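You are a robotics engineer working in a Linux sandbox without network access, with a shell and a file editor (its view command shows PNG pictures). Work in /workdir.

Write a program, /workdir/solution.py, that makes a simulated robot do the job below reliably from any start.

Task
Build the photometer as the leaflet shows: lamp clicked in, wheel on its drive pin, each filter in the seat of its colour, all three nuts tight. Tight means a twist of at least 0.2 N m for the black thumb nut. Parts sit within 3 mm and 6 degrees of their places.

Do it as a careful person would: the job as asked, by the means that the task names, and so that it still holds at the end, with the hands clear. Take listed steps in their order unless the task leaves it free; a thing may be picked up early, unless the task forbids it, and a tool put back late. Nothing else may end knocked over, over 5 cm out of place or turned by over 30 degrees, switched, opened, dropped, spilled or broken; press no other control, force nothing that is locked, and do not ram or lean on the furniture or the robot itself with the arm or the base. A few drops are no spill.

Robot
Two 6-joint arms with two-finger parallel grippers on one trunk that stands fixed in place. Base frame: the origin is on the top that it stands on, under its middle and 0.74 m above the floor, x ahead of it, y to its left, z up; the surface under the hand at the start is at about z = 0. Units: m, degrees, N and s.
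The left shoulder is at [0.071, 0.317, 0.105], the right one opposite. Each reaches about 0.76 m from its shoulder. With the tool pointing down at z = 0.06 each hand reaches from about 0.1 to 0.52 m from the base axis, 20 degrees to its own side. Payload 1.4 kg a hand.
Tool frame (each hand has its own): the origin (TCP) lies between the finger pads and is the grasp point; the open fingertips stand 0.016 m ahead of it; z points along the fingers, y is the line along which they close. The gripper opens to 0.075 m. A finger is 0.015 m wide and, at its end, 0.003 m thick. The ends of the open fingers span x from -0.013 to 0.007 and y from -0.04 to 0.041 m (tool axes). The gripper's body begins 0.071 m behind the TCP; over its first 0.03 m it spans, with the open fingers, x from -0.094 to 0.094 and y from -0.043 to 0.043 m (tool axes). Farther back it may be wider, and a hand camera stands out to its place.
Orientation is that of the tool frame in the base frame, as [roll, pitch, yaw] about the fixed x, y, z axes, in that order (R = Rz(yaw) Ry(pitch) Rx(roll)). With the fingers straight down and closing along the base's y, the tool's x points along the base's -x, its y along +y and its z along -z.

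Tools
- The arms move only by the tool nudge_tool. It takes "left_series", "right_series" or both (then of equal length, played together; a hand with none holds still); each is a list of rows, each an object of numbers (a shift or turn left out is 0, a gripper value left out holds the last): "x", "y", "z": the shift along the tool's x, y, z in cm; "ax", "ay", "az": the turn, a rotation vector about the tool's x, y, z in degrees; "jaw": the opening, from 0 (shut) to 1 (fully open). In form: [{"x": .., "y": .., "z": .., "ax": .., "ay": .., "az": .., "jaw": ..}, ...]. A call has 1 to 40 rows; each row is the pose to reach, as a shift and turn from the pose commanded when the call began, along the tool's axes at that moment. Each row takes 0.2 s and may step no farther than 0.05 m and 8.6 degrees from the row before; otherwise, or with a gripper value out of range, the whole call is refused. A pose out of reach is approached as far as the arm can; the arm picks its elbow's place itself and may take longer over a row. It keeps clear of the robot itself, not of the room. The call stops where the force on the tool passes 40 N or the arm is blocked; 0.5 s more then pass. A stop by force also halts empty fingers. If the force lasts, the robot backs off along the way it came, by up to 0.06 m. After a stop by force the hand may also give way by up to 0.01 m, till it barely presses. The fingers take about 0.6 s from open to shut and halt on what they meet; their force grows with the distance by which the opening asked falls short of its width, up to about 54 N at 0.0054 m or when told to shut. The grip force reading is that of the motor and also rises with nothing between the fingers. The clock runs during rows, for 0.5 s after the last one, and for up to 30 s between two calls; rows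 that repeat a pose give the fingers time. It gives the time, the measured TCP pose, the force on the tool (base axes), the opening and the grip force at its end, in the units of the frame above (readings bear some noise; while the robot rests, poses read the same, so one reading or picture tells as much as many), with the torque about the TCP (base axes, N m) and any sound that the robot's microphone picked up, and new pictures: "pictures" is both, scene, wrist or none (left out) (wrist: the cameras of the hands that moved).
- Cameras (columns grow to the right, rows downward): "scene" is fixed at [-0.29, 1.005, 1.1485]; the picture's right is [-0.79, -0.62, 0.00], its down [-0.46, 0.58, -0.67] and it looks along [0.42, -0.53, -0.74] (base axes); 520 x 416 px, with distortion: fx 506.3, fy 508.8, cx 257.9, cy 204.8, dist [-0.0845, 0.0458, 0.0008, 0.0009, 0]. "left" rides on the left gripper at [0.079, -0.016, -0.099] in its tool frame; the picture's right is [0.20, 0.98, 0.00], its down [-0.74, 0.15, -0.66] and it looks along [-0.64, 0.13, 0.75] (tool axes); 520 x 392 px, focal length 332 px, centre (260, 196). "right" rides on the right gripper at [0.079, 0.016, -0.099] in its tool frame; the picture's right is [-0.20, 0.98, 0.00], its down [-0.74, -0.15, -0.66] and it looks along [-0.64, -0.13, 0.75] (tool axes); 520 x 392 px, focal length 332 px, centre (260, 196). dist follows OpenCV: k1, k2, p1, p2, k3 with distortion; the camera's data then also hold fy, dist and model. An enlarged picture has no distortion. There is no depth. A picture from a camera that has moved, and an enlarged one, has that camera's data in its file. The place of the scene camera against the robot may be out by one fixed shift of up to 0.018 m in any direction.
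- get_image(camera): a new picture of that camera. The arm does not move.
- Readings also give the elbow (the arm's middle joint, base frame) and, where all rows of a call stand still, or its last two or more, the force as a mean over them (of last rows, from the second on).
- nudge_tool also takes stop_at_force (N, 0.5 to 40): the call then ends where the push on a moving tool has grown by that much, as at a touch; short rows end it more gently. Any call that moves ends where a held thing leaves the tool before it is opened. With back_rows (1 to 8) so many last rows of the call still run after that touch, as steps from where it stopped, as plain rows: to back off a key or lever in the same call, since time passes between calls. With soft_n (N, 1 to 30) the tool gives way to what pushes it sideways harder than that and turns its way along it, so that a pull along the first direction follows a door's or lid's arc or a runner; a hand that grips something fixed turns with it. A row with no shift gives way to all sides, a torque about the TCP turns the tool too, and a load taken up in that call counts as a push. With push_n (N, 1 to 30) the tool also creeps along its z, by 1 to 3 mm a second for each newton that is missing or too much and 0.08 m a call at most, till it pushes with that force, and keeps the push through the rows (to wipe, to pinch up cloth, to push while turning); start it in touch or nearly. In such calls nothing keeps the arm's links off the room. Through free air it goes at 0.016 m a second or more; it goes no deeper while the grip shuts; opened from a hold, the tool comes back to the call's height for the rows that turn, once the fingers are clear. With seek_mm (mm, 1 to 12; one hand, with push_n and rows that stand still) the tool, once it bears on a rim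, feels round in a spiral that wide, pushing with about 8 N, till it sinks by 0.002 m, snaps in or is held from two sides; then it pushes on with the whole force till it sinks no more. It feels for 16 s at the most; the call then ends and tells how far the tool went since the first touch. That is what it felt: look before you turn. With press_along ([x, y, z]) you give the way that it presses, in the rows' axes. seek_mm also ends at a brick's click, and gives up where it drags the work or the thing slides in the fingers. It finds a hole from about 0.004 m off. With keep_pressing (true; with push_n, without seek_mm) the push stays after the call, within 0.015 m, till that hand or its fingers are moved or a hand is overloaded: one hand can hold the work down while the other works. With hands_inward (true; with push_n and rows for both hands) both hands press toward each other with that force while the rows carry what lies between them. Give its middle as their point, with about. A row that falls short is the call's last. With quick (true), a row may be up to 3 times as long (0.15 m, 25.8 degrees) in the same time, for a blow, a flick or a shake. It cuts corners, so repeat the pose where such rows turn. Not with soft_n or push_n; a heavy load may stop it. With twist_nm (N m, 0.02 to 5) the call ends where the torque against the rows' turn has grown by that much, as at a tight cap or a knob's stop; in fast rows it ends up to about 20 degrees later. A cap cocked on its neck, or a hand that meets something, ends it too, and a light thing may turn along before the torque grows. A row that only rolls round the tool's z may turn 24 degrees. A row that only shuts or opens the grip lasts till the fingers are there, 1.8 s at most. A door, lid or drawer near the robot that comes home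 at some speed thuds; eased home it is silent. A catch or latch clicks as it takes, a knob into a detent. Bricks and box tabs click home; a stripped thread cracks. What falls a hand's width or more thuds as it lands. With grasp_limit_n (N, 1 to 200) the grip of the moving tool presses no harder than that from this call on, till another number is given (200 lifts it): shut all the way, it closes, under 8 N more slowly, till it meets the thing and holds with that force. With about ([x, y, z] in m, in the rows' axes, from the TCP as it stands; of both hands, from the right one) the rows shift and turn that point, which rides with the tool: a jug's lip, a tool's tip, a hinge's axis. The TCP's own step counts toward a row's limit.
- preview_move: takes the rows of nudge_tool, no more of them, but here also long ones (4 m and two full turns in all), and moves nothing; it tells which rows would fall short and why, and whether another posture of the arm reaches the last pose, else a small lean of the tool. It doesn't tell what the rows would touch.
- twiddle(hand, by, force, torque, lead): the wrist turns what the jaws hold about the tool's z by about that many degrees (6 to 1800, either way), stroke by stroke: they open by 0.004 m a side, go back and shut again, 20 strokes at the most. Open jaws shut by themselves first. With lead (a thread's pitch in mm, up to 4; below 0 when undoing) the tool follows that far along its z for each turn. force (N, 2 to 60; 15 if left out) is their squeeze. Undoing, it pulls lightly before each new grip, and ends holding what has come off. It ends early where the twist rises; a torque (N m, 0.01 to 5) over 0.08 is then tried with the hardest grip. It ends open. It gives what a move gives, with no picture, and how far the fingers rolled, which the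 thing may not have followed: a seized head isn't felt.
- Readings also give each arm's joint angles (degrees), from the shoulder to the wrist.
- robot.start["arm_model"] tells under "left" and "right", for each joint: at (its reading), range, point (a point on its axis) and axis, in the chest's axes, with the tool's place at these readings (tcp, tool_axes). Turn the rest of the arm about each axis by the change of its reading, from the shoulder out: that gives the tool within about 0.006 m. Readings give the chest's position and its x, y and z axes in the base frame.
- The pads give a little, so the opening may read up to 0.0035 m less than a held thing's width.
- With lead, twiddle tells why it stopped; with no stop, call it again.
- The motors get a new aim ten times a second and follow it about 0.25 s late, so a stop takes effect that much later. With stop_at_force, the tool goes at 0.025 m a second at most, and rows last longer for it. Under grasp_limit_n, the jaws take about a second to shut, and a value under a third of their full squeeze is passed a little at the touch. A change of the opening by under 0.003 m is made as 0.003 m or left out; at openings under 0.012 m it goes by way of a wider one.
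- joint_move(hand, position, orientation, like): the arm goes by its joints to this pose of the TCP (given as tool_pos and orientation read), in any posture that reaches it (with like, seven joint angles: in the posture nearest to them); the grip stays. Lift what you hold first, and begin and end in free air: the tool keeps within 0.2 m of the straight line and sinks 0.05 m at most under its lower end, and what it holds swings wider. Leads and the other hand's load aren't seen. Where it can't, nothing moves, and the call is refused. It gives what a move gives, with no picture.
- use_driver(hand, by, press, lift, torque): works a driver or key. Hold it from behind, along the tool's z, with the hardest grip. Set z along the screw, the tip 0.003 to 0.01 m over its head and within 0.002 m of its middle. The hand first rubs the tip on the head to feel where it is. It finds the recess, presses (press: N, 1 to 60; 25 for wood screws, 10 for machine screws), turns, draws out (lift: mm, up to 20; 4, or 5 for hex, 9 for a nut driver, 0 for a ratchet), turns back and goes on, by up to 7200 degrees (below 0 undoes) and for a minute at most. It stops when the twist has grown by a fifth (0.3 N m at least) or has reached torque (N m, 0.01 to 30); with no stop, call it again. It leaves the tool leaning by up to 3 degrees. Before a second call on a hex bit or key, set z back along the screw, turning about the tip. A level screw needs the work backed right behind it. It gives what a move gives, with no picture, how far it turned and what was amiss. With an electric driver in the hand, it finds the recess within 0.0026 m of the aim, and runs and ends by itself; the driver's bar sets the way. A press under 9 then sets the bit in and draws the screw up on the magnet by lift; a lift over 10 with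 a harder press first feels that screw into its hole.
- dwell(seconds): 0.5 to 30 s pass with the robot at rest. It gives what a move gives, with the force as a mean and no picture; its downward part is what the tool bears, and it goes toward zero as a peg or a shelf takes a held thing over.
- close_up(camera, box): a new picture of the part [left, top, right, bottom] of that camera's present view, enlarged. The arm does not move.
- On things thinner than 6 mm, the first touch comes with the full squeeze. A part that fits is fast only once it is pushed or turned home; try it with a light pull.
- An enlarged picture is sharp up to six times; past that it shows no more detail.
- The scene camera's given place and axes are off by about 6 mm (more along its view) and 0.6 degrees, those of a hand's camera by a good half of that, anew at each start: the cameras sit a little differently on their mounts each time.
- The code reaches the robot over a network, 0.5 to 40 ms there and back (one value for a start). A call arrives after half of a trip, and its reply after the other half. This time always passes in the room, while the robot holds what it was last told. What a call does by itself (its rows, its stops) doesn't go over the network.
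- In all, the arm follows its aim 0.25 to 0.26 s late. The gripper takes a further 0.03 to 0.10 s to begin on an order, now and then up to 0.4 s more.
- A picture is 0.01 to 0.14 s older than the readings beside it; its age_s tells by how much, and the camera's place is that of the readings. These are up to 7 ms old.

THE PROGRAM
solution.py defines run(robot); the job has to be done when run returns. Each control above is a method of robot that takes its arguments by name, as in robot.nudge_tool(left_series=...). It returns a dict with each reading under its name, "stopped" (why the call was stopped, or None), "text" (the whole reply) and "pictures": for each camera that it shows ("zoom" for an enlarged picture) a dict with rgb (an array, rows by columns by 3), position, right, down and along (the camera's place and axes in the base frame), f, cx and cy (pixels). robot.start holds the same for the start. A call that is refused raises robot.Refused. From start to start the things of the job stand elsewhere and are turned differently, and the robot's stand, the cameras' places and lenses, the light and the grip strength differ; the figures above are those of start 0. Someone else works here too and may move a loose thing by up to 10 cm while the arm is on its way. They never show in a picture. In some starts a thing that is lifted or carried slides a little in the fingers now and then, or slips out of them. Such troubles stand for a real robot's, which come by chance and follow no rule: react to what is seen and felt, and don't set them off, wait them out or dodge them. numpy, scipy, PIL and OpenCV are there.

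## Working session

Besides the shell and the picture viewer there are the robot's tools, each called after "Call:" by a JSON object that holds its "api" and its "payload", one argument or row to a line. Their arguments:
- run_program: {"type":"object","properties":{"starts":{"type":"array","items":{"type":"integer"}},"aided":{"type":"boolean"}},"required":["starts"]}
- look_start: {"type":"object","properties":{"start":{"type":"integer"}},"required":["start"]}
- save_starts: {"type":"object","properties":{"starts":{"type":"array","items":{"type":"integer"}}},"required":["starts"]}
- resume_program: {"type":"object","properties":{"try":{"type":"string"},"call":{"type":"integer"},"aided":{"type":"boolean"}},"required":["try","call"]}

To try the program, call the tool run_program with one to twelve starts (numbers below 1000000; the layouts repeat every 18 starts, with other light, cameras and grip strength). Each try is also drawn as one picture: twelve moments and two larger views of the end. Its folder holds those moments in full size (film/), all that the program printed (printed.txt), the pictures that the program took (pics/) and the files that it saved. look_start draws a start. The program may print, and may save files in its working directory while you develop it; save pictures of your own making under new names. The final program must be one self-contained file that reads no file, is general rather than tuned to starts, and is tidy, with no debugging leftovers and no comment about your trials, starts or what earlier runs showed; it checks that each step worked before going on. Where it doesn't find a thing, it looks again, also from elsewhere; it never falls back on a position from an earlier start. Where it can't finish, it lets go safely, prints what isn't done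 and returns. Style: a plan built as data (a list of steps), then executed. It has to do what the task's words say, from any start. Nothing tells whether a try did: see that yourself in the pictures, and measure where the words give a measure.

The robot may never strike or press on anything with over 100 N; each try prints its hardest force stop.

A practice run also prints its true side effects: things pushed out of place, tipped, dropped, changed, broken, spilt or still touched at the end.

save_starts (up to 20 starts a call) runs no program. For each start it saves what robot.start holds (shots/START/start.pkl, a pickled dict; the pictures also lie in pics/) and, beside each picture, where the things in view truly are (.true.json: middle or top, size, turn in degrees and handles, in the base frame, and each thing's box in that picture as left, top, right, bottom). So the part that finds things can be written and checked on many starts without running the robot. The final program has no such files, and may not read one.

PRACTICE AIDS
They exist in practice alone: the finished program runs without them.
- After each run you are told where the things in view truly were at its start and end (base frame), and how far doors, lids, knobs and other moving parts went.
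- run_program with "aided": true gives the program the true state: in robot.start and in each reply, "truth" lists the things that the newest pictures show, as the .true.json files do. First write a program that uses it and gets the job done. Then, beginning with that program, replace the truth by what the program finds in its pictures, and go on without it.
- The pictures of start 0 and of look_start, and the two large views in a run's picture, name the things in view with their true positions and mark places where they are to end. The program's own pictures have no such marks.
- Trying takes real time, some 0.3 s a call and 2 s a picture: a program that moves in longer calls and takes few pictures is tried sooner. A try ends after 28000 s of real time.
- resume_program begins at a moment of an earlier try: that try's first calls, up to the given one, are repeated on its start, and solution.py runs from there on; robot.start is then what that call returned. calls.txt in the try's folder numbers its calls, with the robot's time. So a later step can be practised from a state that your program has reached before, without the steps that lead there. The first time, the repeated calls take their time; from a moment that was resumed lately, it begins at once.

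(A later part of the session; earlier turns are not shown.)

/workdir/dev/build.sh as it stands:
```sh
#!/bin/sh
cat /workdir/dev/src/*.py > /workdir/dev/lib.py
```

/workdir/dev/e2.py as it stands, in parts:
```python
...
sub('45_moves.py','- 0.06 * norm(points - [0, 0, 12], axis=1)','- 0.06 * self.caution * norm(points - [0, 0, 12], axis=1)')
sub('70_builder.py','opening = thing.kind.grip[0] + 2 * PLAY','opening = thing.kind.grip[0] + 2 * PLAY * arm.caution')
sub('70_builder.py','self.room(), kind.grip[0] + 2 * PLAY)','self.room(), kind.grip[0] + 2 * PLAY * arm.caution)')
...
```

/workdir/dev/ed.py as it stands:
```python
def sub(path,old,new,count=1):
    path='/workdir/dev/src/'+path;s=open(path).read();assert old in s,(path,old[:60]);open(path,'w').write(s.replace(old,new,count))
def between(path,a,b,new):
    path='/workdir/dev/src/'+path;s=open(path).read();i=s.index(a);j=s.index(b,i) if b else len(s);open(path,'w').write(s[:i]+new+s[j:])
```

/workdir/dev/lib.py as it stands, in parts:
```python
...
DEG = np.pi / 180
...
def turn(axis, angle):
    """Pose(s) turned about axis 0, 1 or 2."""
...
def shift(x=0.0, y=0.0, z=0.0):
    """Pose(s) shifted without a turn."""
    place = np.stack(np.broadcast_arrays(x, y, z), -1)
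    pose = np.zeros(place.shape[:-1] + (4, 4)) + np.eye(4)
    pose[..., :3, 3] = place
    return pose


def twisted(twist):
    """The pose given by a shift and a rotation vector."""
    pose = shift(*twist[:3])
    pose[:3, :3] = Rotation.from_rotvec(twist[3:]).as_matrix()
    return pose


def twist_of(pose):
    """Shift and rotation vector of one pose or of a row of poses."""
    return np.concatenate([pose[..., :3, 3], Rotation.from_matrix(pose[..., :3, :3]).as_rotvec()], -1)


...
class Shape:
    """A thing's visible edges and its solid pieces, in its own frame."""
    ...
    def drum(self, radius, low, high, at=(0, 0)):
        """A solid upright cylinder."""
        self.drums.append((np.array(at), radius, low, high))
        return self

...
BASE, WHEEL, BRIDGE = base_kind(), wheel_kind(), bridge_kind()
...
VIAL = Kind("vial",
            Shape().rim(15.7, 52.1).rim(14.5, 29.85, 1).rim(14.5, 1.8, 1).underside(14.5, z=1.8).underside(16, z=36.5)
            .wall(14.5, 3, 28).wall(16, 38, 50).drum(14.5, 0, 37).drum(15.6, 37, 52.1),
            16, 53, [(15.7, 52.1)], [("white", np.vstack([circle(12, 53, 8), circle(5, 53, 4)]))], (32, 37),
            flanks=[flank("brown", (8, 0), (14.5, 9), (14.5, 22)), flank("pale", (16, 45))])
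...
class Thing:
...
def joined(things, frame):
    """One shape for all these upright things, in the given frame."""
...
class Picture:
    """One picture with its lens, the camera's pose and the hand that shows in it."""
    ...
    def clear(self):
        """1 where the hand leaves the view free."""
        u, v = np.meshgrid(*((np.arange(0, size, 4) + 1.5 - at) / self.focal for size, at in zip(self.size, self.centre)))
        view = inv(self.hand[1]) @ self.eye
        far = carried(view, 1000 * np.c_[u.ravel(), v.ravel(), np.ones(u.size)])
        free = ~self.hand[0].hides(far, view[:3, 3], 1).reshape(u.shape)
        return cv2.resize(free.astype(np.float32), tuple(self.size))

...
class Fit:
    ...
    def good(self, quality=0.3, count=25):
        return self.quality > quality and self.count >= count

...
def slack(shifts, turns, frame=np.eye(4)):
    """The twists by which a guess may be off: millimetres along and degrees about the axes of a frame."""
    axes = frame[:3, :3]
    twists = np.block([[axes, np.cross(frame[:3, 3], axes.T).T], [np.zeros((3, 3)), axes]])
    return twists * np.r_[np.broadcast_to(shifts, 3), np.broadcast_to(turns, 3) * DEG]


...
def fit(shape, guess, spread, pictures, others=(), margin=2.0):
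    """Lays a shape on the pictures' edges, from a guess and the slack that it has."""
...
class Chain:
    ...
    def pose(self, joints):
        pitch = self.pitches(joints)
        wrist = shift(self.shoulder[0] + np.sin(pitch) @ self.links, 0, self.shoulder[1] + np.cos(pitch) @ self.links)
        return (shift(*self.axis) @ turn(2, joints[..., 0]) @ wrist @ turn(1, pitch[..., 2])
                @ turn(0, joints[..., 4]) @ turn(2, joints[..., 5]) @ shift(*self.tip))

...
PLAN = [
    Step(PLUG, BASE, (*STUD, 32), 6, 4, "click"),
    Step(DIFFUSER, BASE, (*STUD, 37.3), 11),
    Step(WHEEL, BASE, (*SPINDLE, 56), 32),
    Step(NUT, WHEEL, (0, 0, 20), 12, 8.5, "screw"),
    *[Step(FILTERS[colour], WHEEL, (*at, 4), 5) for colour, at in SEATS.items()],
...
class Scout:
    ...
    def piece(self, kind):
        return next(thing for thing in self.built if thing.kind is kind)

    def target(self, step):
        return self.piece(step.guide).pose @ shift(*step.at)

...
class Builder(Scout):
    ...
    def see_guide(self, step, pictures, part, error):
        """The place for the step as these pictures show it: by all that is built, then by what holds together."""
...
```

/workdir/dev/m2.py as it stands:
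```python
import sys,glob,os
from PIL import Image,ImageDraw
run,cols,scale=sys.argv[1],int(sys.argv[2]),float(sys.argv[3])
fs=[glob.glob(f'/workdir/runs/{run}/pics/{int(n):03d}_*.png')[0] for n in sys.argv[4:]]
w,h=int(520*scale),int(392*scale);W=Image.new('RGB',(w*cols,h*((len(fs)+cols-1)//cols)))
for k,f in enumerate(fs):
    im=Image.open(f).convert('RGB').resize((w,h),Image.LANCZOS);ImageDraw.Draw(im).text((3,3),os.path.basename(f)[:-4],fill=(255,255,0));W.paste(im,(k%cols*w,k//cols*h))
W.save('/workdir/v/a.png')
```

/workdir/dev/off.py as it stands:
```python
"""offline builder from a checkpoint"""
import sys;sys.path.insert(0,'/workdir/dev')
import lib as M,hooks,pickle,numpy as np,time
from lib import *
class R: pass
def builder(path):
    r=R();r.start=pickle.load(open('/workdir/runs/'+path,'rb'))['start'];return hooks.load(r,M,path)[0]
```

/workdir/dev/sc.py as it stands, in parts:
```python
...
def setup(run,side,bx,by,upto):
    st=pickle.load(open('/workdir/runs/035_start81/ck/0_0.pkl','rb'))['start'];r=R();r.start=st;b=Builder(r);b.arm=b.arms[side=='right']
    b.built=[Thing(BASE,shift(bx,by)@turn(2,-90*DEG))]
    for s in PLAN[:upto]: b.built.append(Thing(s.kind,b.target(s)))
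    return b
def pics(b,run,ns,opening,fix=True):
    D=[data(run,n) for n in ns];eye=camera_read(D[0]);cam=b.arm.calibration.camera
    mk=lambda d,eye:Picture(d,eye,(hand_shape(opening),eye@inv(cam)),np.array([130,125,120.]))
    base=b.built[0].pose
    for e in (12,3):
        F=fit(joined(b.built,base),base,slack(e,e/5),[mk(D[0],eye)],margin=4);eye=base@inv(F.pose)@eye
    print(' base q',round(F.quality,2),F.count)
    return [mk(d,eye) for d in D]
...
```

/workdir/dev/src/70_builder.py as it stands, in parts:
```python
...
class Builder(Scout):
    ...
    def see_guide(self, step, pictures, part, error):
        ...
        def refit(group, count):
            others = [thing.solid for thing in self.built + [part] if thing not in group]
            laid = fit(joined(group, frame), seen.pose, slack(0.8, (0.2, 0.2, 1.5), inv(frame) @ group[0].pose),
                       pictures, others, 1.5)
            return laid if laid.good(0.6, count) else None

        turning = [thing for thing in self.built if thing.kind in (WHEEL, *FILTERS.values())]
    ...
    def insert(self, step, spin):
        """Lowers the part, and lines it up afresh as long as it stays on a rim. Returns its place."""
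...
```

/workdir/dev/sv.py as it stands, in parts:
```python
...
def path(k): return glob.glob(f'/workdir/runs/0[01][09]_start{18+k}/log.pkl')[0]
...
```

View /workdir/v/a.png

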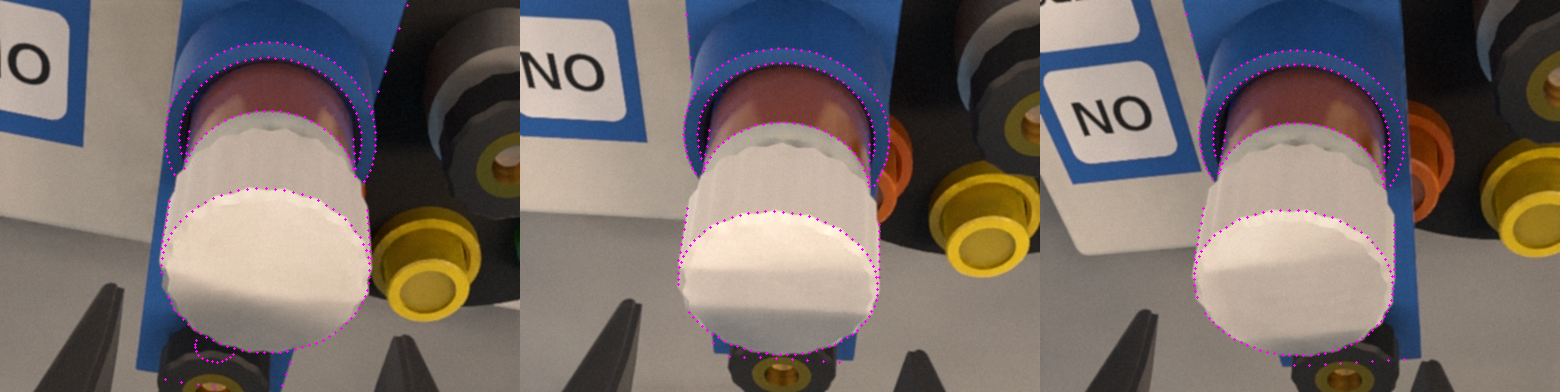

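```bash
cd /workdir/dev; cat > c3.py <<'E'
from sc import *
run='036_start85';step=PLAN[17];rng=np.random.default_rng(0)
for n in (1219,1247):
  b=setup(run,'left',335,300,17);W,C=pics(b,run,(n,n+1),40)
  for e,be in ((2,0),(4,0),(2,1.5)):
   out=[]
   for k in range(8):
    b=setup(run,'left',335,300,17);T=b.target(step);tw=np.r_[rng.normal(size=3)*e,rng.normal(size=3)*e/6*DEG];E=T@twisted(tw)@inv(T)
    br=b.piece(BRIDGE);br.pose=br.pose@shift(*rng.normal(size=2)*be)@turn(2,rng.normal()*be*DEG)
    wide,close=[Picture(p.data,E@p.eye,(p.hand[0],E@p.hand[1]),p.grey) for p in (W,C)]
    seated=Thing(step.kind,b.target(step))
    try: place=b.see_guide(step,[wide,close],seated,2.5)
    except Trouble: out.append('unseen');continue
    laid=fit(step.kind.shape,place,slack((.7,.7,2),(1.5,1.5,2)),[close],[t.solid for t in b.built],1)
    m=twist_of(inv(place)@laid.pose);tilt=norm(m[3:5]);bad=not laid.good(.35) or norm(m[:3])>2.5 or tilt>4*DEG or m[2]+16*tilt>3
    out.append(f"{'BAD' if bad else 'ok'} e{norm(tw[:3]):.0f} p{(inv(E@T)@place)[:3,3]} m{m[:3]} q{laid.quality:.2f}")
   print(n,e,be);print('\n'.join('   '+o for o in out))
E
python c3.py
```

```text
 base q 0.7 1270
1219 2 0
   ok e1 p[ 0.1 -0.2  0.4] m[-0.1 -0.3 -0.1] q0.84
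   ok e3 p[ 0.  -0.1  0.3] m[-0.  -0.3  0.1] q0.84
   BAD e2 p[0.1 2.6 0.4] m[-0.1 -2.9 -0.2] q0.84
   ok e2 p[ 0.  -0.1  0.3] m[-0.  -0.3  0. ] q0.84
   ok e2 p[ 0.  -0.1  0.3] m[-0.1 -0.3  0. ] q0.84
   BAD e5 p[0.2 3.3 0.7] m[-0.2 -3.6 -0.5] q0.84
   ok e3 p[ 0.  -0.1  0.2] m[-0.  -0.3  0.1] q0.84
   ok e1 p[ 0.1 -0.2  0.4] m[-0.1 -0.3 -0. ] q0.84
1219 4 0
   ok e9 p[ 0.1 -0.2  0.5] m[-0.1 -0.2 -0.2] q0.79
   ok e5 p[ 0.  -0.1  0.3] m[-0.  -0.3  0.1] q0.84
   ok e7 p[ 0.1 -0.5  0.2] m[-0.1  0.1  0.1] q0.84
   ok e7 p[ 0.1 -0.3  0.3] m[-0.1 -0.1  0.1] q0.83
   ok e9 p[-0.5  0.7 -0.2] m[ 0.5 -1.   0.5] q0.82
   ok e6 p[-0.1  0.6  0.6] m[ 0.  -1.  -0.3] q0.84
   ok e6 p[ 0.1 -0.2  0.1] m[-0.  -0.3  0.2] q0.83
   ok e8 p[ 0.1 -0.5  0.4] m[-0.1  0.  -0. ] q0.84
1219 2 1.5
   ok e4 p[-0.1 -0.3  0.6] m[ 0.  -0.2 -0.2] q0.83
   BAD e3 p[-0.4  3.2 -1.3] m[ 0.4 -3.4  1.5] q0.83
   BAD e4 p[ 0.2  2.6 -0.3] m[-0.2 -2.9  0.6] q0.84
   ok e2 p[ 0.1 -0.6  0.4] m[-0.1  0.1 -0. ] q0.84
   BAD e2 p[-0.2  3.  -1.2] m[ 0.2 -3.3  1.4] q0.84
   ok e5 p[ 0.1 -0.6  0.4] m[-0.1  0.1  0. ] q0.84
   ok e2 p[ 0.2 -0.3  0.4] m[-0.2 -0.1 -0. ] q0.84
   ok e4 p[ 0.1 -0.1  0.3] m[-0.1 -0.3  0. ] q0.84
 base q 0.7 1173
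1247 2 0
   ok e2 p[ 0.1 -0.3 -0.3] m[-0.5 -0.1  0.5] q0.87
   ok e3 p[-0.  -0.3 -0.2] m[-0.5 -0.1  0.3] q0.87
   ok e5 p[-0.   0.1 -0.2] m[-0.5 -0.5  0.4] q0.87
   ok e4 p[ 0.  -0.2 -0.4] m[-0.5 -0.2  0.6] q0.87
   ok e3 p[-0.  -0.1 -0.2] m[-0.5 -0.3  0.4] q0.87
   ok e2 p[-0.   0.  -0.2] m[-0.5 -0.4  0.4] q0.87
   ok e6 p[-0.  -0.3 -0.1] m[-0.5 -0.1  0.3] q0.87
   ok e3 p[-0.  -0.3 -0.1] m[-0.5 -0.1  0.3] q0.87
1247 4 0
   BAD e6 p[ 0.3  2.6 -0.3] m[-0.7 -2.8  0.3] q0.87
   ok e6 p[ 0.  -0.3 -0.2] m[-0.5 -0.1  0.4] q0.78
   ok e3 p[ 0.  -0.3 -0.3] m[-0.5 -0.1  0.5] q0.87
   ok e3 p[-0.   0.  -0.1] m[-0.5 -0.4  0.3] q0.87
   ok e4 p[-0.  -0.1 -0.2] m[-0.5 -0.3  0.4] q0.87
   BAD e2 p[ 0.2  2.7 -0.4] m[-0.6 -2.9  0.4] q0.87
   ok e6 p[ 0.2  0.1 -0.6] m[-0.6 -0.5  0.8] q0.85
   ok e9 p[-0.1  1.2  0.6] m[-0.3 -1.5 -0.5] q0.83
1247 2 1.5
   ok e5 p[ 0.  -0.1 -0.4] m[-0.5 -0.3  0.6] q0.87
   BAD e2 p[ 0.   2.7 -0.6] m[-0.5 -2.9  0.7] q0.87
   ok e3 p[-0.1 -0.5  0. ] m[-0.4  0.   0.2] q0.87
   BAD e2 p[ 0.   2.7 -1. ] m[-0.5 -2.9  1. ] q0.87
   BAD e4 p[-2.3  4.1  0.3] m[ 2.  -4.1 -0.3] q0.76
   ok e4 p[ 0.1  0.1 -0.4] m[-0.6 -0.5  0.6] q0.87
   BAD e2 p[-0.2  3.5 -2.1] m[-0.4 -3.7  2.1] q0.86
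   BAD e4 p[ 0.1  3.2 -0.9] m[-0.5 -3.4  0.9] q0.87
```

```bash
cd /workdir/dev; cat g1.py | head -40; grep -n "STEP 1[78] 0" -A 40 /workdir/runs/030_start43/log.txt | grep -E "STEP|fit" | cut -c1-150 | head -50
```

```text
"""see_guide variants on saved pictures: error of the place against where the part ended"""
from off import *
import re,cv2,glob
from multiprocessing import Pool
K=hooks.names(M)
def pic(v):
    eye,tool,blocks,grey,d=v;h=Shape();h.blocks=blocks;return Picture(dict(d,rgb=cv2.imdecode(d['rgb'],1)),eye,(h,tool),grey)
def cases(run,steps):
    txt=open(f'/workdir/runs/{run}/log.txt').read()
    for m in re.finditer(r'STEP (\d+) (\d+) .*?(?=\nSTEP|\Z)',txt,re.S):
        i,k=int(m[1]),int(m[2]);body=m[0]
        if i not in steps: continue
        G=[int(x) for x in re.findall(r'fit(\d+) see_guide guide',body)]
        end=re.findall(r'check .*? at\[(.*?)\]',body)
        if G and end: yield run,i,k,G[:3],np.array(end[0].split(),float)
def one(c):
    run,i,k,G,end=c;b=builder(f'{run}/ck/{i}_{k}.pkl');step=PLAN[i];line=f'{run[-2:]} {i}.{k}'
    for g in G[1:2]:
        _,guess,spread,P,others,margin=pickle.load(open(f'/workdir/runs/{run}/ov/{g}.pkl','rb'));P=[pic(v) for v in P];part=(K[others[0][0]].shape,others[0][1])
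        guide=b.piece(step.guide);at=shift(*step.at);e=lambda F:np.round((F.pose@at)[:2,3]-end[:2],1)
        t=time.time();seen=fit(joined(b.built,guide.pose),guide.pose,spread,P,[part],1.5)
        turning=[x for x in b.built if x.kind in(WHEEL,*FILTERS.values())];still=[x for x in b.built if x not in turning];mv=seen.pose@inv(guide.pose)
        def re_(g1,g2,sp): return fit(joined(g1,guide.pose),seen.pose,sp,P,[part]+[(x.kind.shape,mv@x.pose) for x in g2],1.5)
        S=re_(still,turning,slack(1,(.2,.2,1),at));W=re_(turning,still,slack(1,(.2,.2,2),inv(guide.pose)@turning[0].pose))
        d=yaw_of(inv(S.pose)@W.pose);b.turn_wheel(d)
        A=fit(joined(b.built,guide.pose),guide.pose,spread,P,[part],1.5)
        line+=f' | all{e(seen)} q{seen.quality:.2f} still{e(S)} q{S.quality:.2f} n{S.count} wheel q{W.quality:.2f} n{W.count} d{d/DEG:.1f} again{e(A)} q{A.quality:.2f} {time.time()-t:.1f}s'
    return line
if __name__=='__main__':
    C=[c for r in sys.argv[2:] for run in sorted(glob.glob(f'/workdir/runs/{r}*')) for c in cases(run.split('/')[-1],eval(sys.argv[1]))]
    for l in Pool(2).imap(one,C): print(l)
824:STEP 17 0 vial
826-  fit320 measure vial q0.91 n177 at[ 410.2 -112.1    1.1] d[ 0.1 -1.1  0.7 -0.1 -0.7  0. ]
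827-  fit321 measure vial q0.88 n177 at[ 410.3 -112.2    1.1] d[ 0.1 -0.1 -0.  -0.3 -0.7  0. ]
830-  fit322 measure vial q0.84 n177 at[ 410.3 -112.5    0.9] d[ 0.  -0.3 -0.1 -0.3 -0.7 -0. ]
836-  fit323 line_up vial q0.81 n142 at[288.5 -17.4 116.9] d[-0.  -0.3  0.3 -0.1 -0.7  0.1]
837-  fit324 see_guide guide q0.81 n1916 at[288.6 -14.8  80.5] d[-0.1  1.2  0.5 -0.3  0.  -0.2]
838-  fit325 see_guide bridge q0.88 n271 at[288.4 -14.8  80.6] d[-0.2 -0.   0.1  0.2 -0.1  0.4]
840-  fit326 line_up vial q0.80 n142 at[288.8 -15.  116.4] d[ 0.1  0.1 -0.1 -0.   0.1 -0. ]
841-  fit327 see_guide guide q0.80 n1960 at[288.9 -15.5  79.9] d[ 0.2  0.4 -0.1 -0.2  0.1 -0.2]
842-  fit328 see_guide bridge q0.86 n286 at[288.8 -15.5  79.8] d[-0.1  0.  -0.1  0.2 -0.2  0.3]
846-  fit329 line_up vial q0.75 n101 at[288.5 -16.4  88.3] d[ 0.1 -0.   0.2 -0.1 -0.3  0. ]
847-  fit330 see_guide guide q0.79 n1878 at[289.2 -15.8  79.7] d[ 0.5  0.1 -0.3 -0.4 -0.  -0.3]
848-  fit331 see_guide bridge q0.89 n281 at[288.9 -15.8  79.8] d[-0.2 -0.   0.1  0.3 -0.1  0.5]
853-  fit332 see_guide guide q0.78 n1765 at[289.  -15.6  80. ] d[ 0.3  0.4 -0.  -0.4  0.1 -0.1]
854-  fit333 see_guide bridge q0.85 n281 at[288.8 -15.6  80. ] d[-0.2 -0.   0.   0.3 -0.1  0.4]
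855-  fit334 check vial q0.87 n135 at[288.5 -15.9  88.2] d[-0.3 -0.4  0.2 -0.  -0.4  0. ]
857:STEP 18 0 hood
860-  fit335 measure hood q0.94 n215 at[161.6 444.9   5.1] d[-1.4  1.1  1.5  1.6  0.1  0. ]
861-  fit336 measure hood q0.94 n217 at[161.6 444.7   5.4] d[ 0.  -0.2  0.3  1.6  0.1  0. ]
864-  fit337 measure hood q0.92 n226 at[161.4 444.9   5.4] d[-0.2  0.2 -0.   1.6  0.1  0. ]
870-  fit338 line_up hood q0.88 n218 at[288.9 -14.3 146.1] d[ 0.7  1.3 -7.4  0.7  1.1 -0.3]
871-  fit339 see_guide guide q0.83 n715 at[288.8 -15.6  80.8] d[ 0.2  0.4  0.8 -0.1  0.1 -0. ]
872-  fit340 see_guide bridge q0.65 n114 at[288.8 -15.3  80.5] d[-0.   0.2 -0.3  0.2 -0.  -0.2]
874-  fit341 line_up hood q0.89 n219 at[292.  -19.3 154.8] d[-0.  -0.1 -0.1 -0.  -0.   0. ]
875-  fit342 see_guide guide q0.81 n511 at[289.3 -14.6  80.7] d[ 0.6  1.4  0.7 -0.2 -0.1  0.2]
876-  fit343 see_guide bridge q0.62 n48 at[289.6 -14.3  80.1] d[ 0.3  0.2 -0.7  0.2  0.1 -0.4]
882-  fit344 line_up hood q0.91 n216 at[290.1 -15.4 101.5] d[ 1.3 -1.2  0.3  2.   0.2 -0. ]
883-  fit345 see_guide guide q0.84 n1099 at[290.  -15.1  80.3] d[ 1.3  0.9  0.3 -0.1  0.2 -0. ]
884-  fit346 see_guide bridge q0.88 n60 at[290.  -15.1  79.9] d[ 0.   0.  -0.4 -0.  -0.  -0. ]
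887-  fit347 line_up hood q0.88 n199 at[288.6 -14.2  88.5] d[ 0.  -0.1  0.   0.  -0.   0. ]
888-  fit348 see_guide guide q0.82 n1223 at[289.  -15.6  79.7] d[ 0.3  0.4 -0.3  0.   0.1 -0.1]
889-  fit349 see_guide bridge q0.86 n56 at[289.1 -15.5  79.4] d[ 0.1  0.1 -0.4 -0.  -0.  -0. ]
894-  fit350 see_guide guide q0.82 n922 at[288.7 -15.4  80. ] d[ 0.   0.6 -0.  -0.   0.1 -0.1]
895-  fit351 see_guide bridge q0.83 n47 at[288.5 -15.2  79.7] d[-0.2  0.1 -0.3  0.   0.  -0.1]
896-  fit352 check hood q0.88 n208 at[288.5 -14.3  88. ] d[-0.2  1.   0.1 -0.   0.1  0. ]
```

```bash
cd /workdir/dev; cat > c4.py <<'E'
import re,glob,numpy as np
rows=[]
for f in sorted(glob.glob('/workdir/runs/0[23][0-9]_*/log.txt')):
    run=f.split('/')[3]
    if run<'027': continue
    st=None
    for l in open(f):
        if l.startswith('STEP'): st=l.split()[1]
        m=re.match(r'\s+fit(\d+) see_guide (.*) q([\d.-]+) n(\d+) at\[.*\] d\[(.*)\]',l)
        if m and st in('17','18'):
            d=np.array(m[5].split(),float)
            if m[2]=='bridge' : rows.append((st,np.hypot(*d[:2]),d[2],float(m[3]),int(m[4]),run,m[1]))
for s in('17','18'):
    A=np.array([r[1:5] for r in rows if r[0]==s]);print(s,len(A),np.percentile(A,[0,10,50,90,100],axis=0).round(2))
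print([(r[0],round(r[1],1),r[2],r[3],r[4],r[5][-2:],r[6]) for r in rows if r[1]>1.2])
E
python c4.py; grep -h "see_guide" /workdir/runs/035_start81/log.txt | tail -14 | cut -c1-120
```

```text
17 35 [[ 1.000e-01 -6.000e-01  7.100e-01  9.300e+01]
 [ 2.000e-01 -5.600e-01  7.800e-01  1.752e+02]
 [ 4.100e-01  0.000e+00  8.500e-01  2.380e+02]
 [ 1.910e+00  7.000e-01  8.900e-01  2.786e+02]
 [ 2.190e+00  9.000e-01  9.100e-01  2.860e+02]]
18 38 [[  0.    -1.3    0.     0.  ]
 [  0.    -0.4    0.     0.  ]
 [  0.2    0.     0.64  34.  ]
 [  0.91   0.8    0.94 111.9 ]
 [  1.57   1.8    0.98 134.  ]]
[('17', np.float64(1.2), np.float64(0.6), 0.89, 150, '36', '341'), ('17', np.float64(1.3), np.float64(0.9), 0.83, 254, '36', '344'), ('17', np.float64(1.4), np.float64(0.7), 0.85, 279, '36', '347'), ('17', np.float64(1.6), np.float64(-0.6), 0.87, 228, '39', '346'), ('17', np.float64(2.1), np.float64(-0.3), 0.76, 215, '83', '660'), ('17', np.float64(2.1), np.float64(-0.2), 0.78, 257, '83', '663'), ('17', np.float64(2.2), np.float64(-0.6), 0.79, 222, '83', '666'), ('17', np.float64(2.1), np.float64(-0.2), 0.71, 201, '83', '668'), ('18', np.float64(1.6), np.float64(1.8), 0.63, 68, '83', '675'), ('18', np.float64(1.4), np.float64(1.8), 0.64, 67, '83', '678')]
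  fit446 see_guide guide q0.82 n1639 at[ 340.3 -107.1   79.7] d[ 0.1  1.7 -0.3  0.2 -0.3 -0.2]
  fit447 see_guide bridge q0.87 n264 at[ 339.9 -107.2   80.2] d[-0.4 -0.1  0.6 -0.1  0.3 -0.2]
  fit449 see_guide guide q0.81 n1618 at[ 340.7 -108.    79.5] d[ 0.5  0.7 -0.5  0.3 -0.4 -0.4]
  fit450 see_guide bridge q0.87 n268 at[ 340.4 -108.    79.9] d[-0.3  0.   0.4 -0.   0.3 -0.2]
  fit451 see_guide guide q0.81 n1560 at[ 340.7 -108.4   79.6] d[ 0.5  0.4 -0.4  0.3 -0.4 -0.4]
  fit452 see_guide bridge q0.84 n245 at[ 340.4 -108.4   79.9] d[-0.3 -0.   0.3 -0.2  0.3 -0.3]
  fit458 see_guide guide q0.85 n349 at[ 341.6 -109.2   82.1] d[ 1.4 -0.5  2.1 -0.4  0.2  0.1]
  fit459 see_guide bridge q0.92 n18 at[ 341.6 -108.7   81.7] d[ 0.   0.5 -0.4  0.   0.  -0.7]
  fit461 see_guide guide q0.86 n342 at[ 341.4 -108.7   81.8] d[ 1.2  0.1  1.8 -0.4  0.3  0.2]
  fit462 see_guide bridge q0.89 n16 at[ 341.4 -108.2   81.4] d[-0.   0.5 -0.3  0.   0.  -0.7]
  fit464 see_guide guide q0.77 n964 at[ 339.3 -109.1   81.7] d[-0.9 -0.3  1.7  0.  -0.4 -0.2]
  fit465 see_guide bridge q0.93 n69 at[ 340.4 -109.3   80.4] d[ 1.1 -0.2 -1.3  0.2  0.3 -1. ]
  fit466 see_guide guide q0.85 n283 at[ 341.8 -110.8   79. ] d[ 1.6 -2.1 -1.   0.7 -0.1  0.5]
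  fit467 see_guide bridge q0.97 n28 at[ 341.9 -110.5   78.1] d[ 0.1  0.3 -0.9 -0.1  0.1 -1.1]
```

```bash
cd /workdir/dev; cat > c5.py <<'E'
from sc import *
run='036_start85';step=PLAN[17];rng=np.random.default_rng(0);S0=M.search
for n in (1219,1247,1278):
  b=setup(run,'left',335,300,17);W,C=pics(b,run,(n,n+1),40);T=b.target(step);br=b.piece(BRIDGE);others=[t.solid for t in b.built if t is not br]+[(VIAL.shape,T)]
  res={}
  for k in range(12):
    g=br.pose@twisted(np.r_[rng.normal(size=3)*(.7,.7,.4),rng.normal(size=3)*(.1,.1,.5)*DEG]);sp=slack(.8,(.2,.2,1.5))
    for name,P,s in(('now',[W,C],S0),('close',[C,W],S0),('none',[W,C],lambda o,s:np.zeros(6))):
        M.search=s;F=fit(BRIDGE.shape,g,sp,P,others,1.5);M.search=S0
        res.setdefault(name,[]).append(f'{norm((inv(br.pose)@F.pose)[:2,3]):.1f}/{F.quality:.2f}')
    res.setdefault('guess',[]).append(f'{norm((inv(br.pose)@g)[:2,3]):.1f}/{F.count:4}')
  for k,v in res.items(): print(n,f'{k:6}',*v)
E
python c5.py
```

```text
 base q 0.7 1270
1219 now    0.3/0.86 0.4/0.86 0.3/0.86 0.3/0.86 0.4/0.86 0.3/0.86 0.3/0.86 0.3/0.86 0.4/0.86 0.3/0.86 0.4/0.86 0.4/0.86
1219 close  0.3/0.86 0.4/0.86 0.3/0.86 0.3/0.86 0.4/0.86 0.3/0.86 0.3/0.86 0.3/0.86 0.4/0.86 0.3/0.86 0.4/0.86 0.4/0.86
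1219 none   0.3/0.86 0.4/0.86 2.0/0.65 0.3/0.86 0.4/0.86 0.3/0.86 0.3/0.86 0.3/0.86 1.0/0.60 0.3/0.86 0.4/0.86 0.5/0.64
1219 guess  0.1/ 227 1.1/ 227 1.6/ 171 0.8/ 227 0.6/ 227 0.7/ 227 0.5/ 227 1.1/ 227 1.6/ 217 0.9/ 227 0.9/ 227 1.4/ 227
 base q 0.7 1173
1247 now    0.2/0.83 4.0/0.71 0.0/0.83 0.1/0.83 0.1/0.83 0.2/0.83 0.1/0.83 0.1/0.83 0.1/0.83 0.1/0.83 0.0/0.83 0.0/0.83
1247 close  0.2/0.83 0.1/0.83 0.0/0.83 0.1/0.83 0.1/0.83 0.2/0.83 0.1/0.83 0.1/0.83 0.1/0.83 0.1/0.83 0.0/0.83 0.0/0.83
1247 none   0.2/0.83 3.8/0.72 0.1/0.84 0.1/0.83 0.1/0.83 0.2/0.83 2.7/0.49 0.1/0.83 0.1/0.83 0.1/0.83 0.0/0.83 2.7/0.51
1247 guess  0.8/ 230 1.4/ 132 1.0/ 226 1.1/ 228 0.4/ 229 0.8/ 230 1.6/ 180 0.7/ 228 0.8/ 229 1.0/ 230 1.0/ 228 1.9/ 180
 base q 0.7 1094
1278 now    0.3/0.81 0.2/0.81 0.2/0.81 0.2/0.81 0.3/0.81 0.4/0.81 0.2/0.81 0.3/0.81 0.4/0.81 0.3/0.81 0.2/0.81 4.5/0.58
1278 close  0.3/0.81 0.2/0.81 0.2/0.81 0.2/0.81 0.3/0.81 0.4/0.81 0.2/0.81 0.3/0.81 0.4/0.81 0.3/0.81 0.2/0.81 0.4/0.81
1278 none   0.3/0.81 0.2/0.81 0.2/0.81 0.2/0.81 3.5/0.55 0.4/0.81 0.2/0.81 0.3/0.80 0.4/0.81 0.3/0.81 0.2/0.81 3.4/0.67
1278 guess  0.3/ 221 0.2/ 221 0.2/ 221 0.4/ 223 1.3/ 150 0.4/ 221 0.7/ 221 1.0/ 223 0.8/ 221 0.5/ 221 0.7/ 221 1.6/ 157
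```

```bash
cd /workdir/runs/036_start86; ls pics/*.png | sed 's/pics\///' | sort -n | tail -22 | tr '\n' ' '; echo; tail -62 calls.txt | awk '{printf "%s:%s:%s ", $1,$2,substr($4,1,5)}'; python /workdir/dev/m2.py 036_start86 5 0.55 $(ls pics/*.png | sed 's/pics\///' | sort -n | tail -20 | cut -d_ -f1)
```

```text
863_right.png 864_zoom.png 866_right.png 867_zoom.png 871_right.png 872_zoom.png 877_right.png 878_zoom.png 882_left.png 883_zoom.png 886_zoom.png 894_left.png 895_zoom.png 898_zoom.png 905_left.png 906_zoom.png 908_left.png 909_zoom.png 914_left.png 915_zoom.png 920_left.png 921_zoom.png 
806:1255.7:nudge 807:1262.9:nudge 808:1263.8:nudge 809:1263.8:get_i 810:1263.8:close 811:1265.7:nudge 812:1265.7:get_i 813:1265.7:close 814:1267.8:nudge 815:1268.7:nudge 816:1270.6:nudge 817:1270.6:get_i 818:1270.6:close 819:1272.3:nudge 820:1273.0:nudge 821:1274.7:nudge 822:1275.4:nudge 823:1275.4:get_i 824:1275.4:close 825:1283.3:nudge 826:1289.6:nudge 827:1290.6:dwell 828:1290.6:get_i 829:1290.7:close 830:1291.8:nudge 831:1292.8:nudge 832:1292.8:close 833:1293.9:nudge 834:1294.6:nudge 835:1295.3:nudge 836:1296.1:nudge 837:1300.2:nudge 838:1305.6:nudge 839:1306.6:dwell 840:1306.6:get_i 841:1306.7:close 842:1307.8:nudge 843:1308.8:nudge 844:1308.8:close 845:1310.3:nudge 846:1311.2:nudge 847:1312.4:nudge 848:1320.4:nudge 849:1321.5:nudge 850:1321.5:get_i 851:1321.5:close 852:1323.1:nudge 853:1323.1:get_i 854:1323.2:close 855:1324.8:nudge 856:1325.9:nudge 857:1328.4:nudge 858:1330.5:nudge 859:1330.5:get_i 860:1330.5:close 861:1332.2:nudge 862:1333.2:nudge 863:1335.1:nudge 864:1335.8:nudge 865:1335.8:get_i 866:1335.8:close 867:1342.7:nudge 
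```

View /workdir/v/a.png

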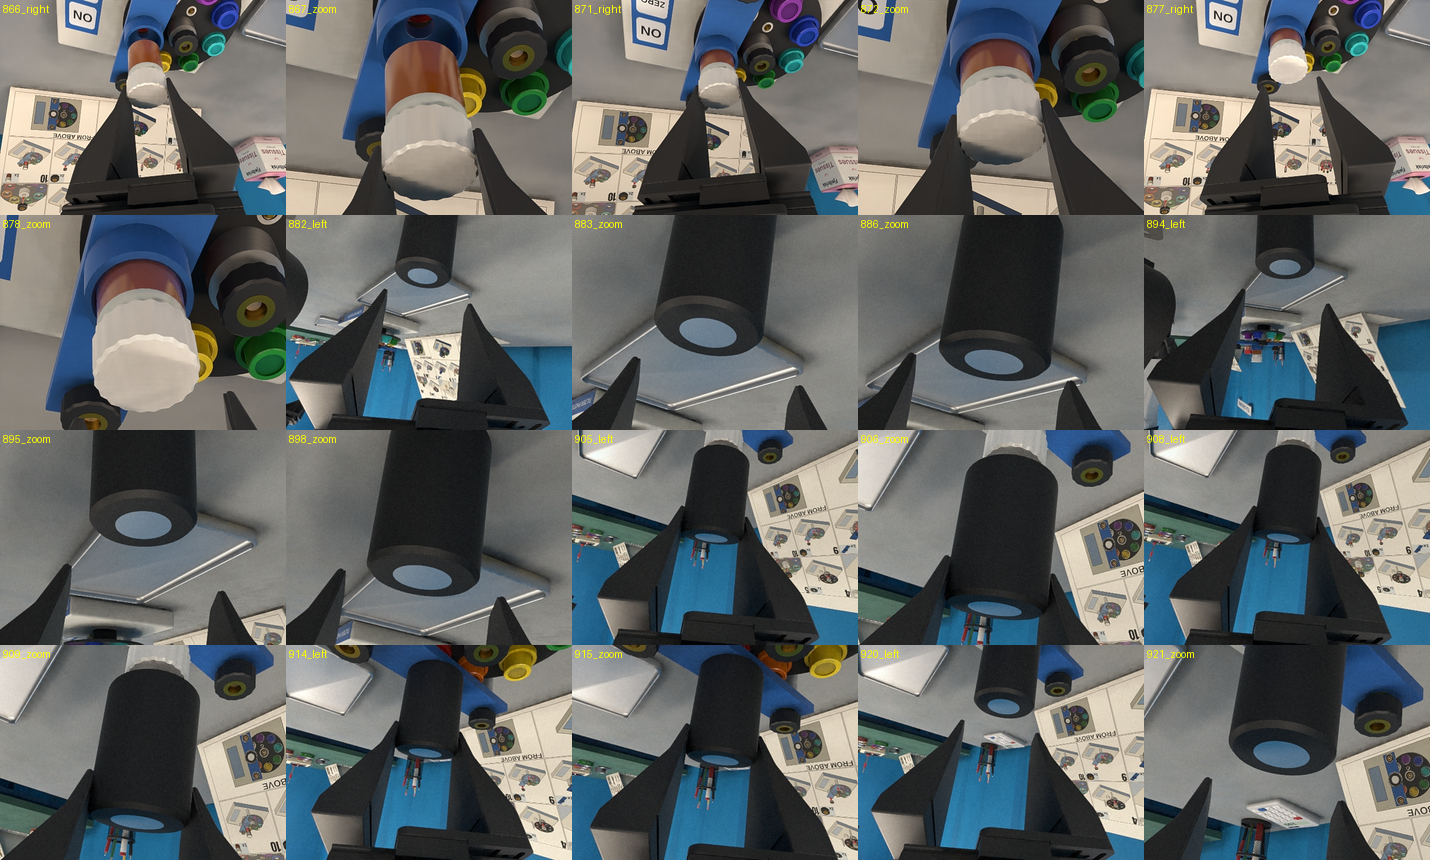

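```bash
cd /workdir/dev; cat > /tmp/e.py <<'E'
import sys; sys.path.insert(0,'/workdir/dev')
from ed import *
sub('70_builder.py','''            others = [thing.solid for thing in self.built + [part] if thing not in group]
            laid = fit(joined(group, frame), seen.pose, slack(0.8, (0.2, 0.2, 1.5), inv(frame) @ group[0].pose),
                       pictures, others, 1.5)
            return laid if laid.good(0.6, count) else None
''','''            others = [(thing.kind.shape, seen.pose @ inv(frame) @ thing.pose) for thing in self.built if thing not in group]
            others.append(part.solid if self.arm.held else (part.kind.shape, seen.pose @ inv(frame) @ part.pose))
            laid = fit(joined(group, frame), seen.pose, slack(0.8, (0.2, 0.2, 1.5), inv(frame) @ group[0].pose),
                       pictures, others, 1.5)
            return laid if laid.good(0.6, count) else None
''')
E
python /tmp/e.py; sh build.sh; python c3.py | grep -c BAD;  python c3.py | grep  BAD
```

```text
8
   BAD e3 p[-3.9  1.7  0.3] m[ 3.7 -1.9 -0.1] q0.83
   BAD e4 p[ 0.2  2.5 -0.1] m[-0.2 -2.8  0.4] q0.84
   BAD e2 p[-0.1  2.9 -0.9] m[ 0.1 -3.1  1.1] q0.84
   BAD e2 p[ 0.   2.8 -0.8] m[-0.5 -3.   0.8] q0.87
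   BAD e2 p[ 0.   2.7 -0.7] m[-0.5 -2.9  0.7] q0.87
   BAD e4 p[-0.2  2.9 -0.8] m[-0.3 -3.   0.9] q0.75
   BAD e2 p[-0.2  2.8 -0.7] m[-0.3 -3.   0.8] q0.86
   BAD e4 p[ 0.1  2.8 -0.9] m[-0.5 -3.1  0.9] q0.87
```

```bash
cd /workdir/dev; cat > c3.py <<'E'
from sc import *
run='036_start85';step=PLAN[17];rng=np.random.default_rng(0);fit0=M.fit;LOG=[]
def f(*a):
    F=fit0(*a);LOG.append(F);return F
M.fit=f;bads=0
for n in (1219,1247,1278):
  b=setup(run,'left',335,300,17);W,C=pics(b,run,(n,n+1),40)
  for e,be in ((2,0),(4,0),(2,1),(3,1)):
   for k in range(8):
    b=setup(run,'left',335,300,17);T=b.target(step);B=b.piece(BRIDGE).pose;tw=np.r_[rng.normal(size=3)*e,rng.normal(size=3)*e/6*DEG];E=T@twisted(tw)@inv(T)
    br=b.piece(BRIDGE);br.pose=br.pose@shift(*rng.normal(size=2)*be*.7)@turn(2,rng.normal()*be*.7*DEG)
    wide,close=[Picture(p.data,E@p.eye,(p.hand[0],E@p.hand[1]),p.grey) for p in (W,C)]
    seated=Thing(step.kind,b.target(step));LOG.clear()
    try: place=b.see_guide(step,[wide,close],seated,2.5)
    except Trouble: print('unseen');continue
    laid=fit0(step.kind.shape,place,slack((.7,.7,2),(1.5,1.5,2)),[close],[t.solid for t in b.built],1)
    m=twist_of(inv(place)@laid.pose);tilt=norm(m[3:5]);bad=not laid.good(.35) or norm(m[:3])>2.5 or tilt>4*DEG or m[2]+16*tilt>3
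    if bad or norm((inv(E@T)@place)[:2,3])>1.2: bads+=1;print(n,e,be,bad,'stored',(inv(B)@br.pose)[:2,3],*[f'| {(inv(E@B)@F.pose)[:3,3]} q{F.quality:.2f} n{F.count}' for F in LOG])
print(bads)
E
python c3.py
```

```text
 base q 0.7 1270
1219 2 1 True stored [-1.7  0.4] | [-1.4  1.1  0.8] q0.76 n1580 | [-1.6  1.9  0.1] q0.88 n373 | [-1.8  1.1  0.5] q0.77 n685 | [-0.3  2.8 -1.3] q0.67 n181
1219 2 1 True stored [1.2 0.6] | [1.3 1.2 0.6] q0.73 n1661 | [1.2 2.2 0. ] q0.84 n405 | [0.8 1.7 0.2] q0.82 n674 | [ 0.2  2.2 -0.2] q0.71 n225
1219 2 1 True stored [-0.3  1. ] | [-0.1  1.6  0.8] q0.77 n1639 | [-0.3  2.5  0.1] q0.86 n396 | [-0.5  1.8  0.4] q0.82 n681 | [ 0.1  2.3 -0.3] q0.70 n225
1219 3 1 True stored [-0.5  0.5] | [-0.1  1.4  1.1] q0.77 n1636 | [-0.4  1.9  0.2] q0.85 n393 | [-0.5  1.5  0.5] q0.81 n678 | [ 0.1  2.1 -0.2] q0.70 n225
1219 3 1 True stored [-1.   0.8] | [-0.5  1.2  0.7] q0.76 n1453 | [-1.   2.3 -0.1] q0.85 n382 | [-1.2  1.7  0.4] q0.79 n682 | [ 0.1  2.2 -0.1] q0.67 n203
1219 3 1 True stored [-0.9  0.1] | [-0.3  0.5  0.9] q0.76 n1509 | [-0.8  1.6 -0.1] q0.85 n375 | [-1.   1.2  0.4] q0.79 n654 | [ 0.1  2.1 -0.2] q0.69 n193
1219 3 1 True stored [-0.6  1.6] | [-0.3  2.1  0.6] q0.77 n1587 | [-0.6  3.2 -0.1] q0.85 n393 | [-0.8  2.3  0.4] q0.81 n680 | [-0.   2.5 -0.5] q0.69 n227
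 base q 0.7 1173
1247 2 1 True stored [-0.6  0.8] | [-0.5  1.   1.4] q0.76 n1500 | [-0.5  2.3  0.1] q0.86 n328 | [-0.6  1.5  0.7] q0.80 n659 | [ 0.1  2.5 -0.7] q0.68 n202
1247 2 1 True stored [0.1 1. ] | [0.2 1.2 1. ] q0.76 n1471 | [ 0.2  2.5 -0. ] q0.85 n342 | [-0.   1.8  0.3] q0.82 n667 | [ 0.1  2.7 -0.9] q0.68 n234
1247 3 1 True stored [-0.1  0.2] | [0.1 0.4 1.6] q0.76 n1441 | [0.  1.7 0.1] q0.86 n328 | [-0.1  1.1  0.6] q0.81 n664 | [ 0.1  2.4 -0.7] q0.72 n200
1247 3 1 True stored [-0.1  1. ] | [-0.2  2.   0.5] q0.73 n1540 | [-0.1  2.5 -0.1] q0.86 n372 | [-0.2  1.9  0.2] q0.82 n661 | [ 0.3  2.8 -1. ] q0.69 n232
 base q 0.7 1094
1278 2 1 True stored [-1.   0.6] | [-0.9  1.   1.2] q0.78 n1371 | [-0.7  1.9  0.7] q0.84 n281 | [-1.   1.8 -0. ] q0.79 n697 | [ 0.   2.5 -0.7] q0.63 n193
1278 2 1 False stored [-1.3  1.2] | [-1.1  1.3  1.3] q0.76 n1384 | [-1.   2.4  0.7] q0.84 n270 | [-1.2  2.2  0.1] q0.79 n690 | [-0.6  1.5  1.1] q0.61 n227
1278 2 1 False stored [-0.4  0.5] | [-0.5  1.1  1.1] q0.77 n1386 | [-0.2  2.1  0.4] q0.84 n281 | [-0.4  1.8 -0.1] q0.81 n695 | [-0.4  1.8  0.4] q0.63 n223
1278 3 1 True stored [-0.1  0.3] | [-0.   1.   1.1] q0.76 n1451 | [0.2 1.7 0.7] q0.84 n293 | [-0.   1.7 -0.1] q0.80 n697 | [ 0.5  3.3 -2.3] q0.65 n179
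1278 3 1 True stored [0.3 0.3] | [0.1 1.2 0.7] q0.74 n1364 | [0.5 2.  0. ] q0.85 n287 | [ 0.3  1.6 -0.2] q0.80 n699 | [ 0.3  3.1 -1.8] q0.63 n185
16
```

```bash
cd /workdir/dev; cat > c5.py <<'E'
from sc import *
run='036_start85';step=PLAN[17];rng=np.random.default_rng(0);S0=M.search
thin=Shape().drum(11,0,52)
for n in (1219,1247,1278):
  b=setup(run,'left',335,300,17);W,C=pics(b,run,(n,n+1),40);T=b.target(step);br=b.piece(BRIDGE);o=[t.solid for t in b.built if t is not br]
  res={}
  for k in range(24):
    g=br.pose@twisted(np.r_[rng.normal(size=3)*(1,1.3,.6),rng.normal(size=3)*(.1,.1,.5)*DEG]);sp=slack(.8,(.2,.2,1.5));V=T@shift(*rng.normal(size=3)*.7)
    both=joined([br,Thing(VIAL,T)],br.pose)
    for name,sh,P,oo in(('now',BRIDGE.shape,[W,C],[(VIAL.shape,V)]),('close',BRIDGE.shape,[C,W],[(VIAL.shape,V)]),('noocc',BRIDGE.shape,[W,C],[]),('noocc c',BRIDGE.shape,[C,W],[]),('both',both,[W,C],[]),('both c',both,[C,W],[])):
        F=fit(sh,g,sp,P,o+oo,1.5)
        res.setdefault(name,[]).append((norm((inv(br.pose)@F.pose)[:2,3]),F.quality))
  for k,v in res.items():
    v=np.array(v);w=v[:,0]>1;print(n,f'{k:8} wrong {w.sum()} q wrong {v[w,1].round(2).tolist()} q right {v[~w,1].min():.2f} err {v[~w,0].max():.1f}')
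E
python c5.py
```

```text
 base q 0.7 1270
1219 now      wrong 6 q wrong [0.74, 0.69, 0.72, 0.69, 0.72, 0.69] q right 0.83 err 0.5
1219 close    wrong 0 q wrong [] q right 0.83 err 0.5
1219 noocc    wrong 2 q wrong [0.37, 0.36] q right 0.47 err 0.5
1219 noocc c  wrong 0 q wrong [] q right 0.47 err 0.5
1219 both     wrong 0 q wrong [] q right 0.84 err 0.3
1219 both c   wrong 0 q wrong [] q right 0.84 err 0.3
 base q 0.7 1173
1247 now      wrong 5 q wrong [0.71, 0.67, 0.71, 0.69, 0.71] q right 0.76 err 0.2
1247 close    wrong 1 q wrong [0.71] q right 0.76 err 0.2
1247 noocc    wrong 0 q wrong [] q right 0.51 err 0.2
1247 noocc c  wrong 0 q wrong [] q right 0.51 err 0.2
1247 both     wrong 0 q wrong [] q right 0.82 err 0.2
1247 both c   wrong 0 q wrong [] q right 0.82 err 0.2
 base q 0.7 1094
1278 now      wrong 0 q wrong [] q right 0.75 err 0.4
1278 close    wrong 0 q wrong [] q right 0.76 err 0.4
1278 noocc    wrong 0 q wrong [] q right 0.47 err 0.3
1278 noocc c  wrong 0 q wrong [] q right 0.47 err 0.3
1278 both     wrong 0 q wrong [] q right 0.82 err 0.4
1278 both c   wrong 0 q wrong [] q right 0.82 err 0.4
```

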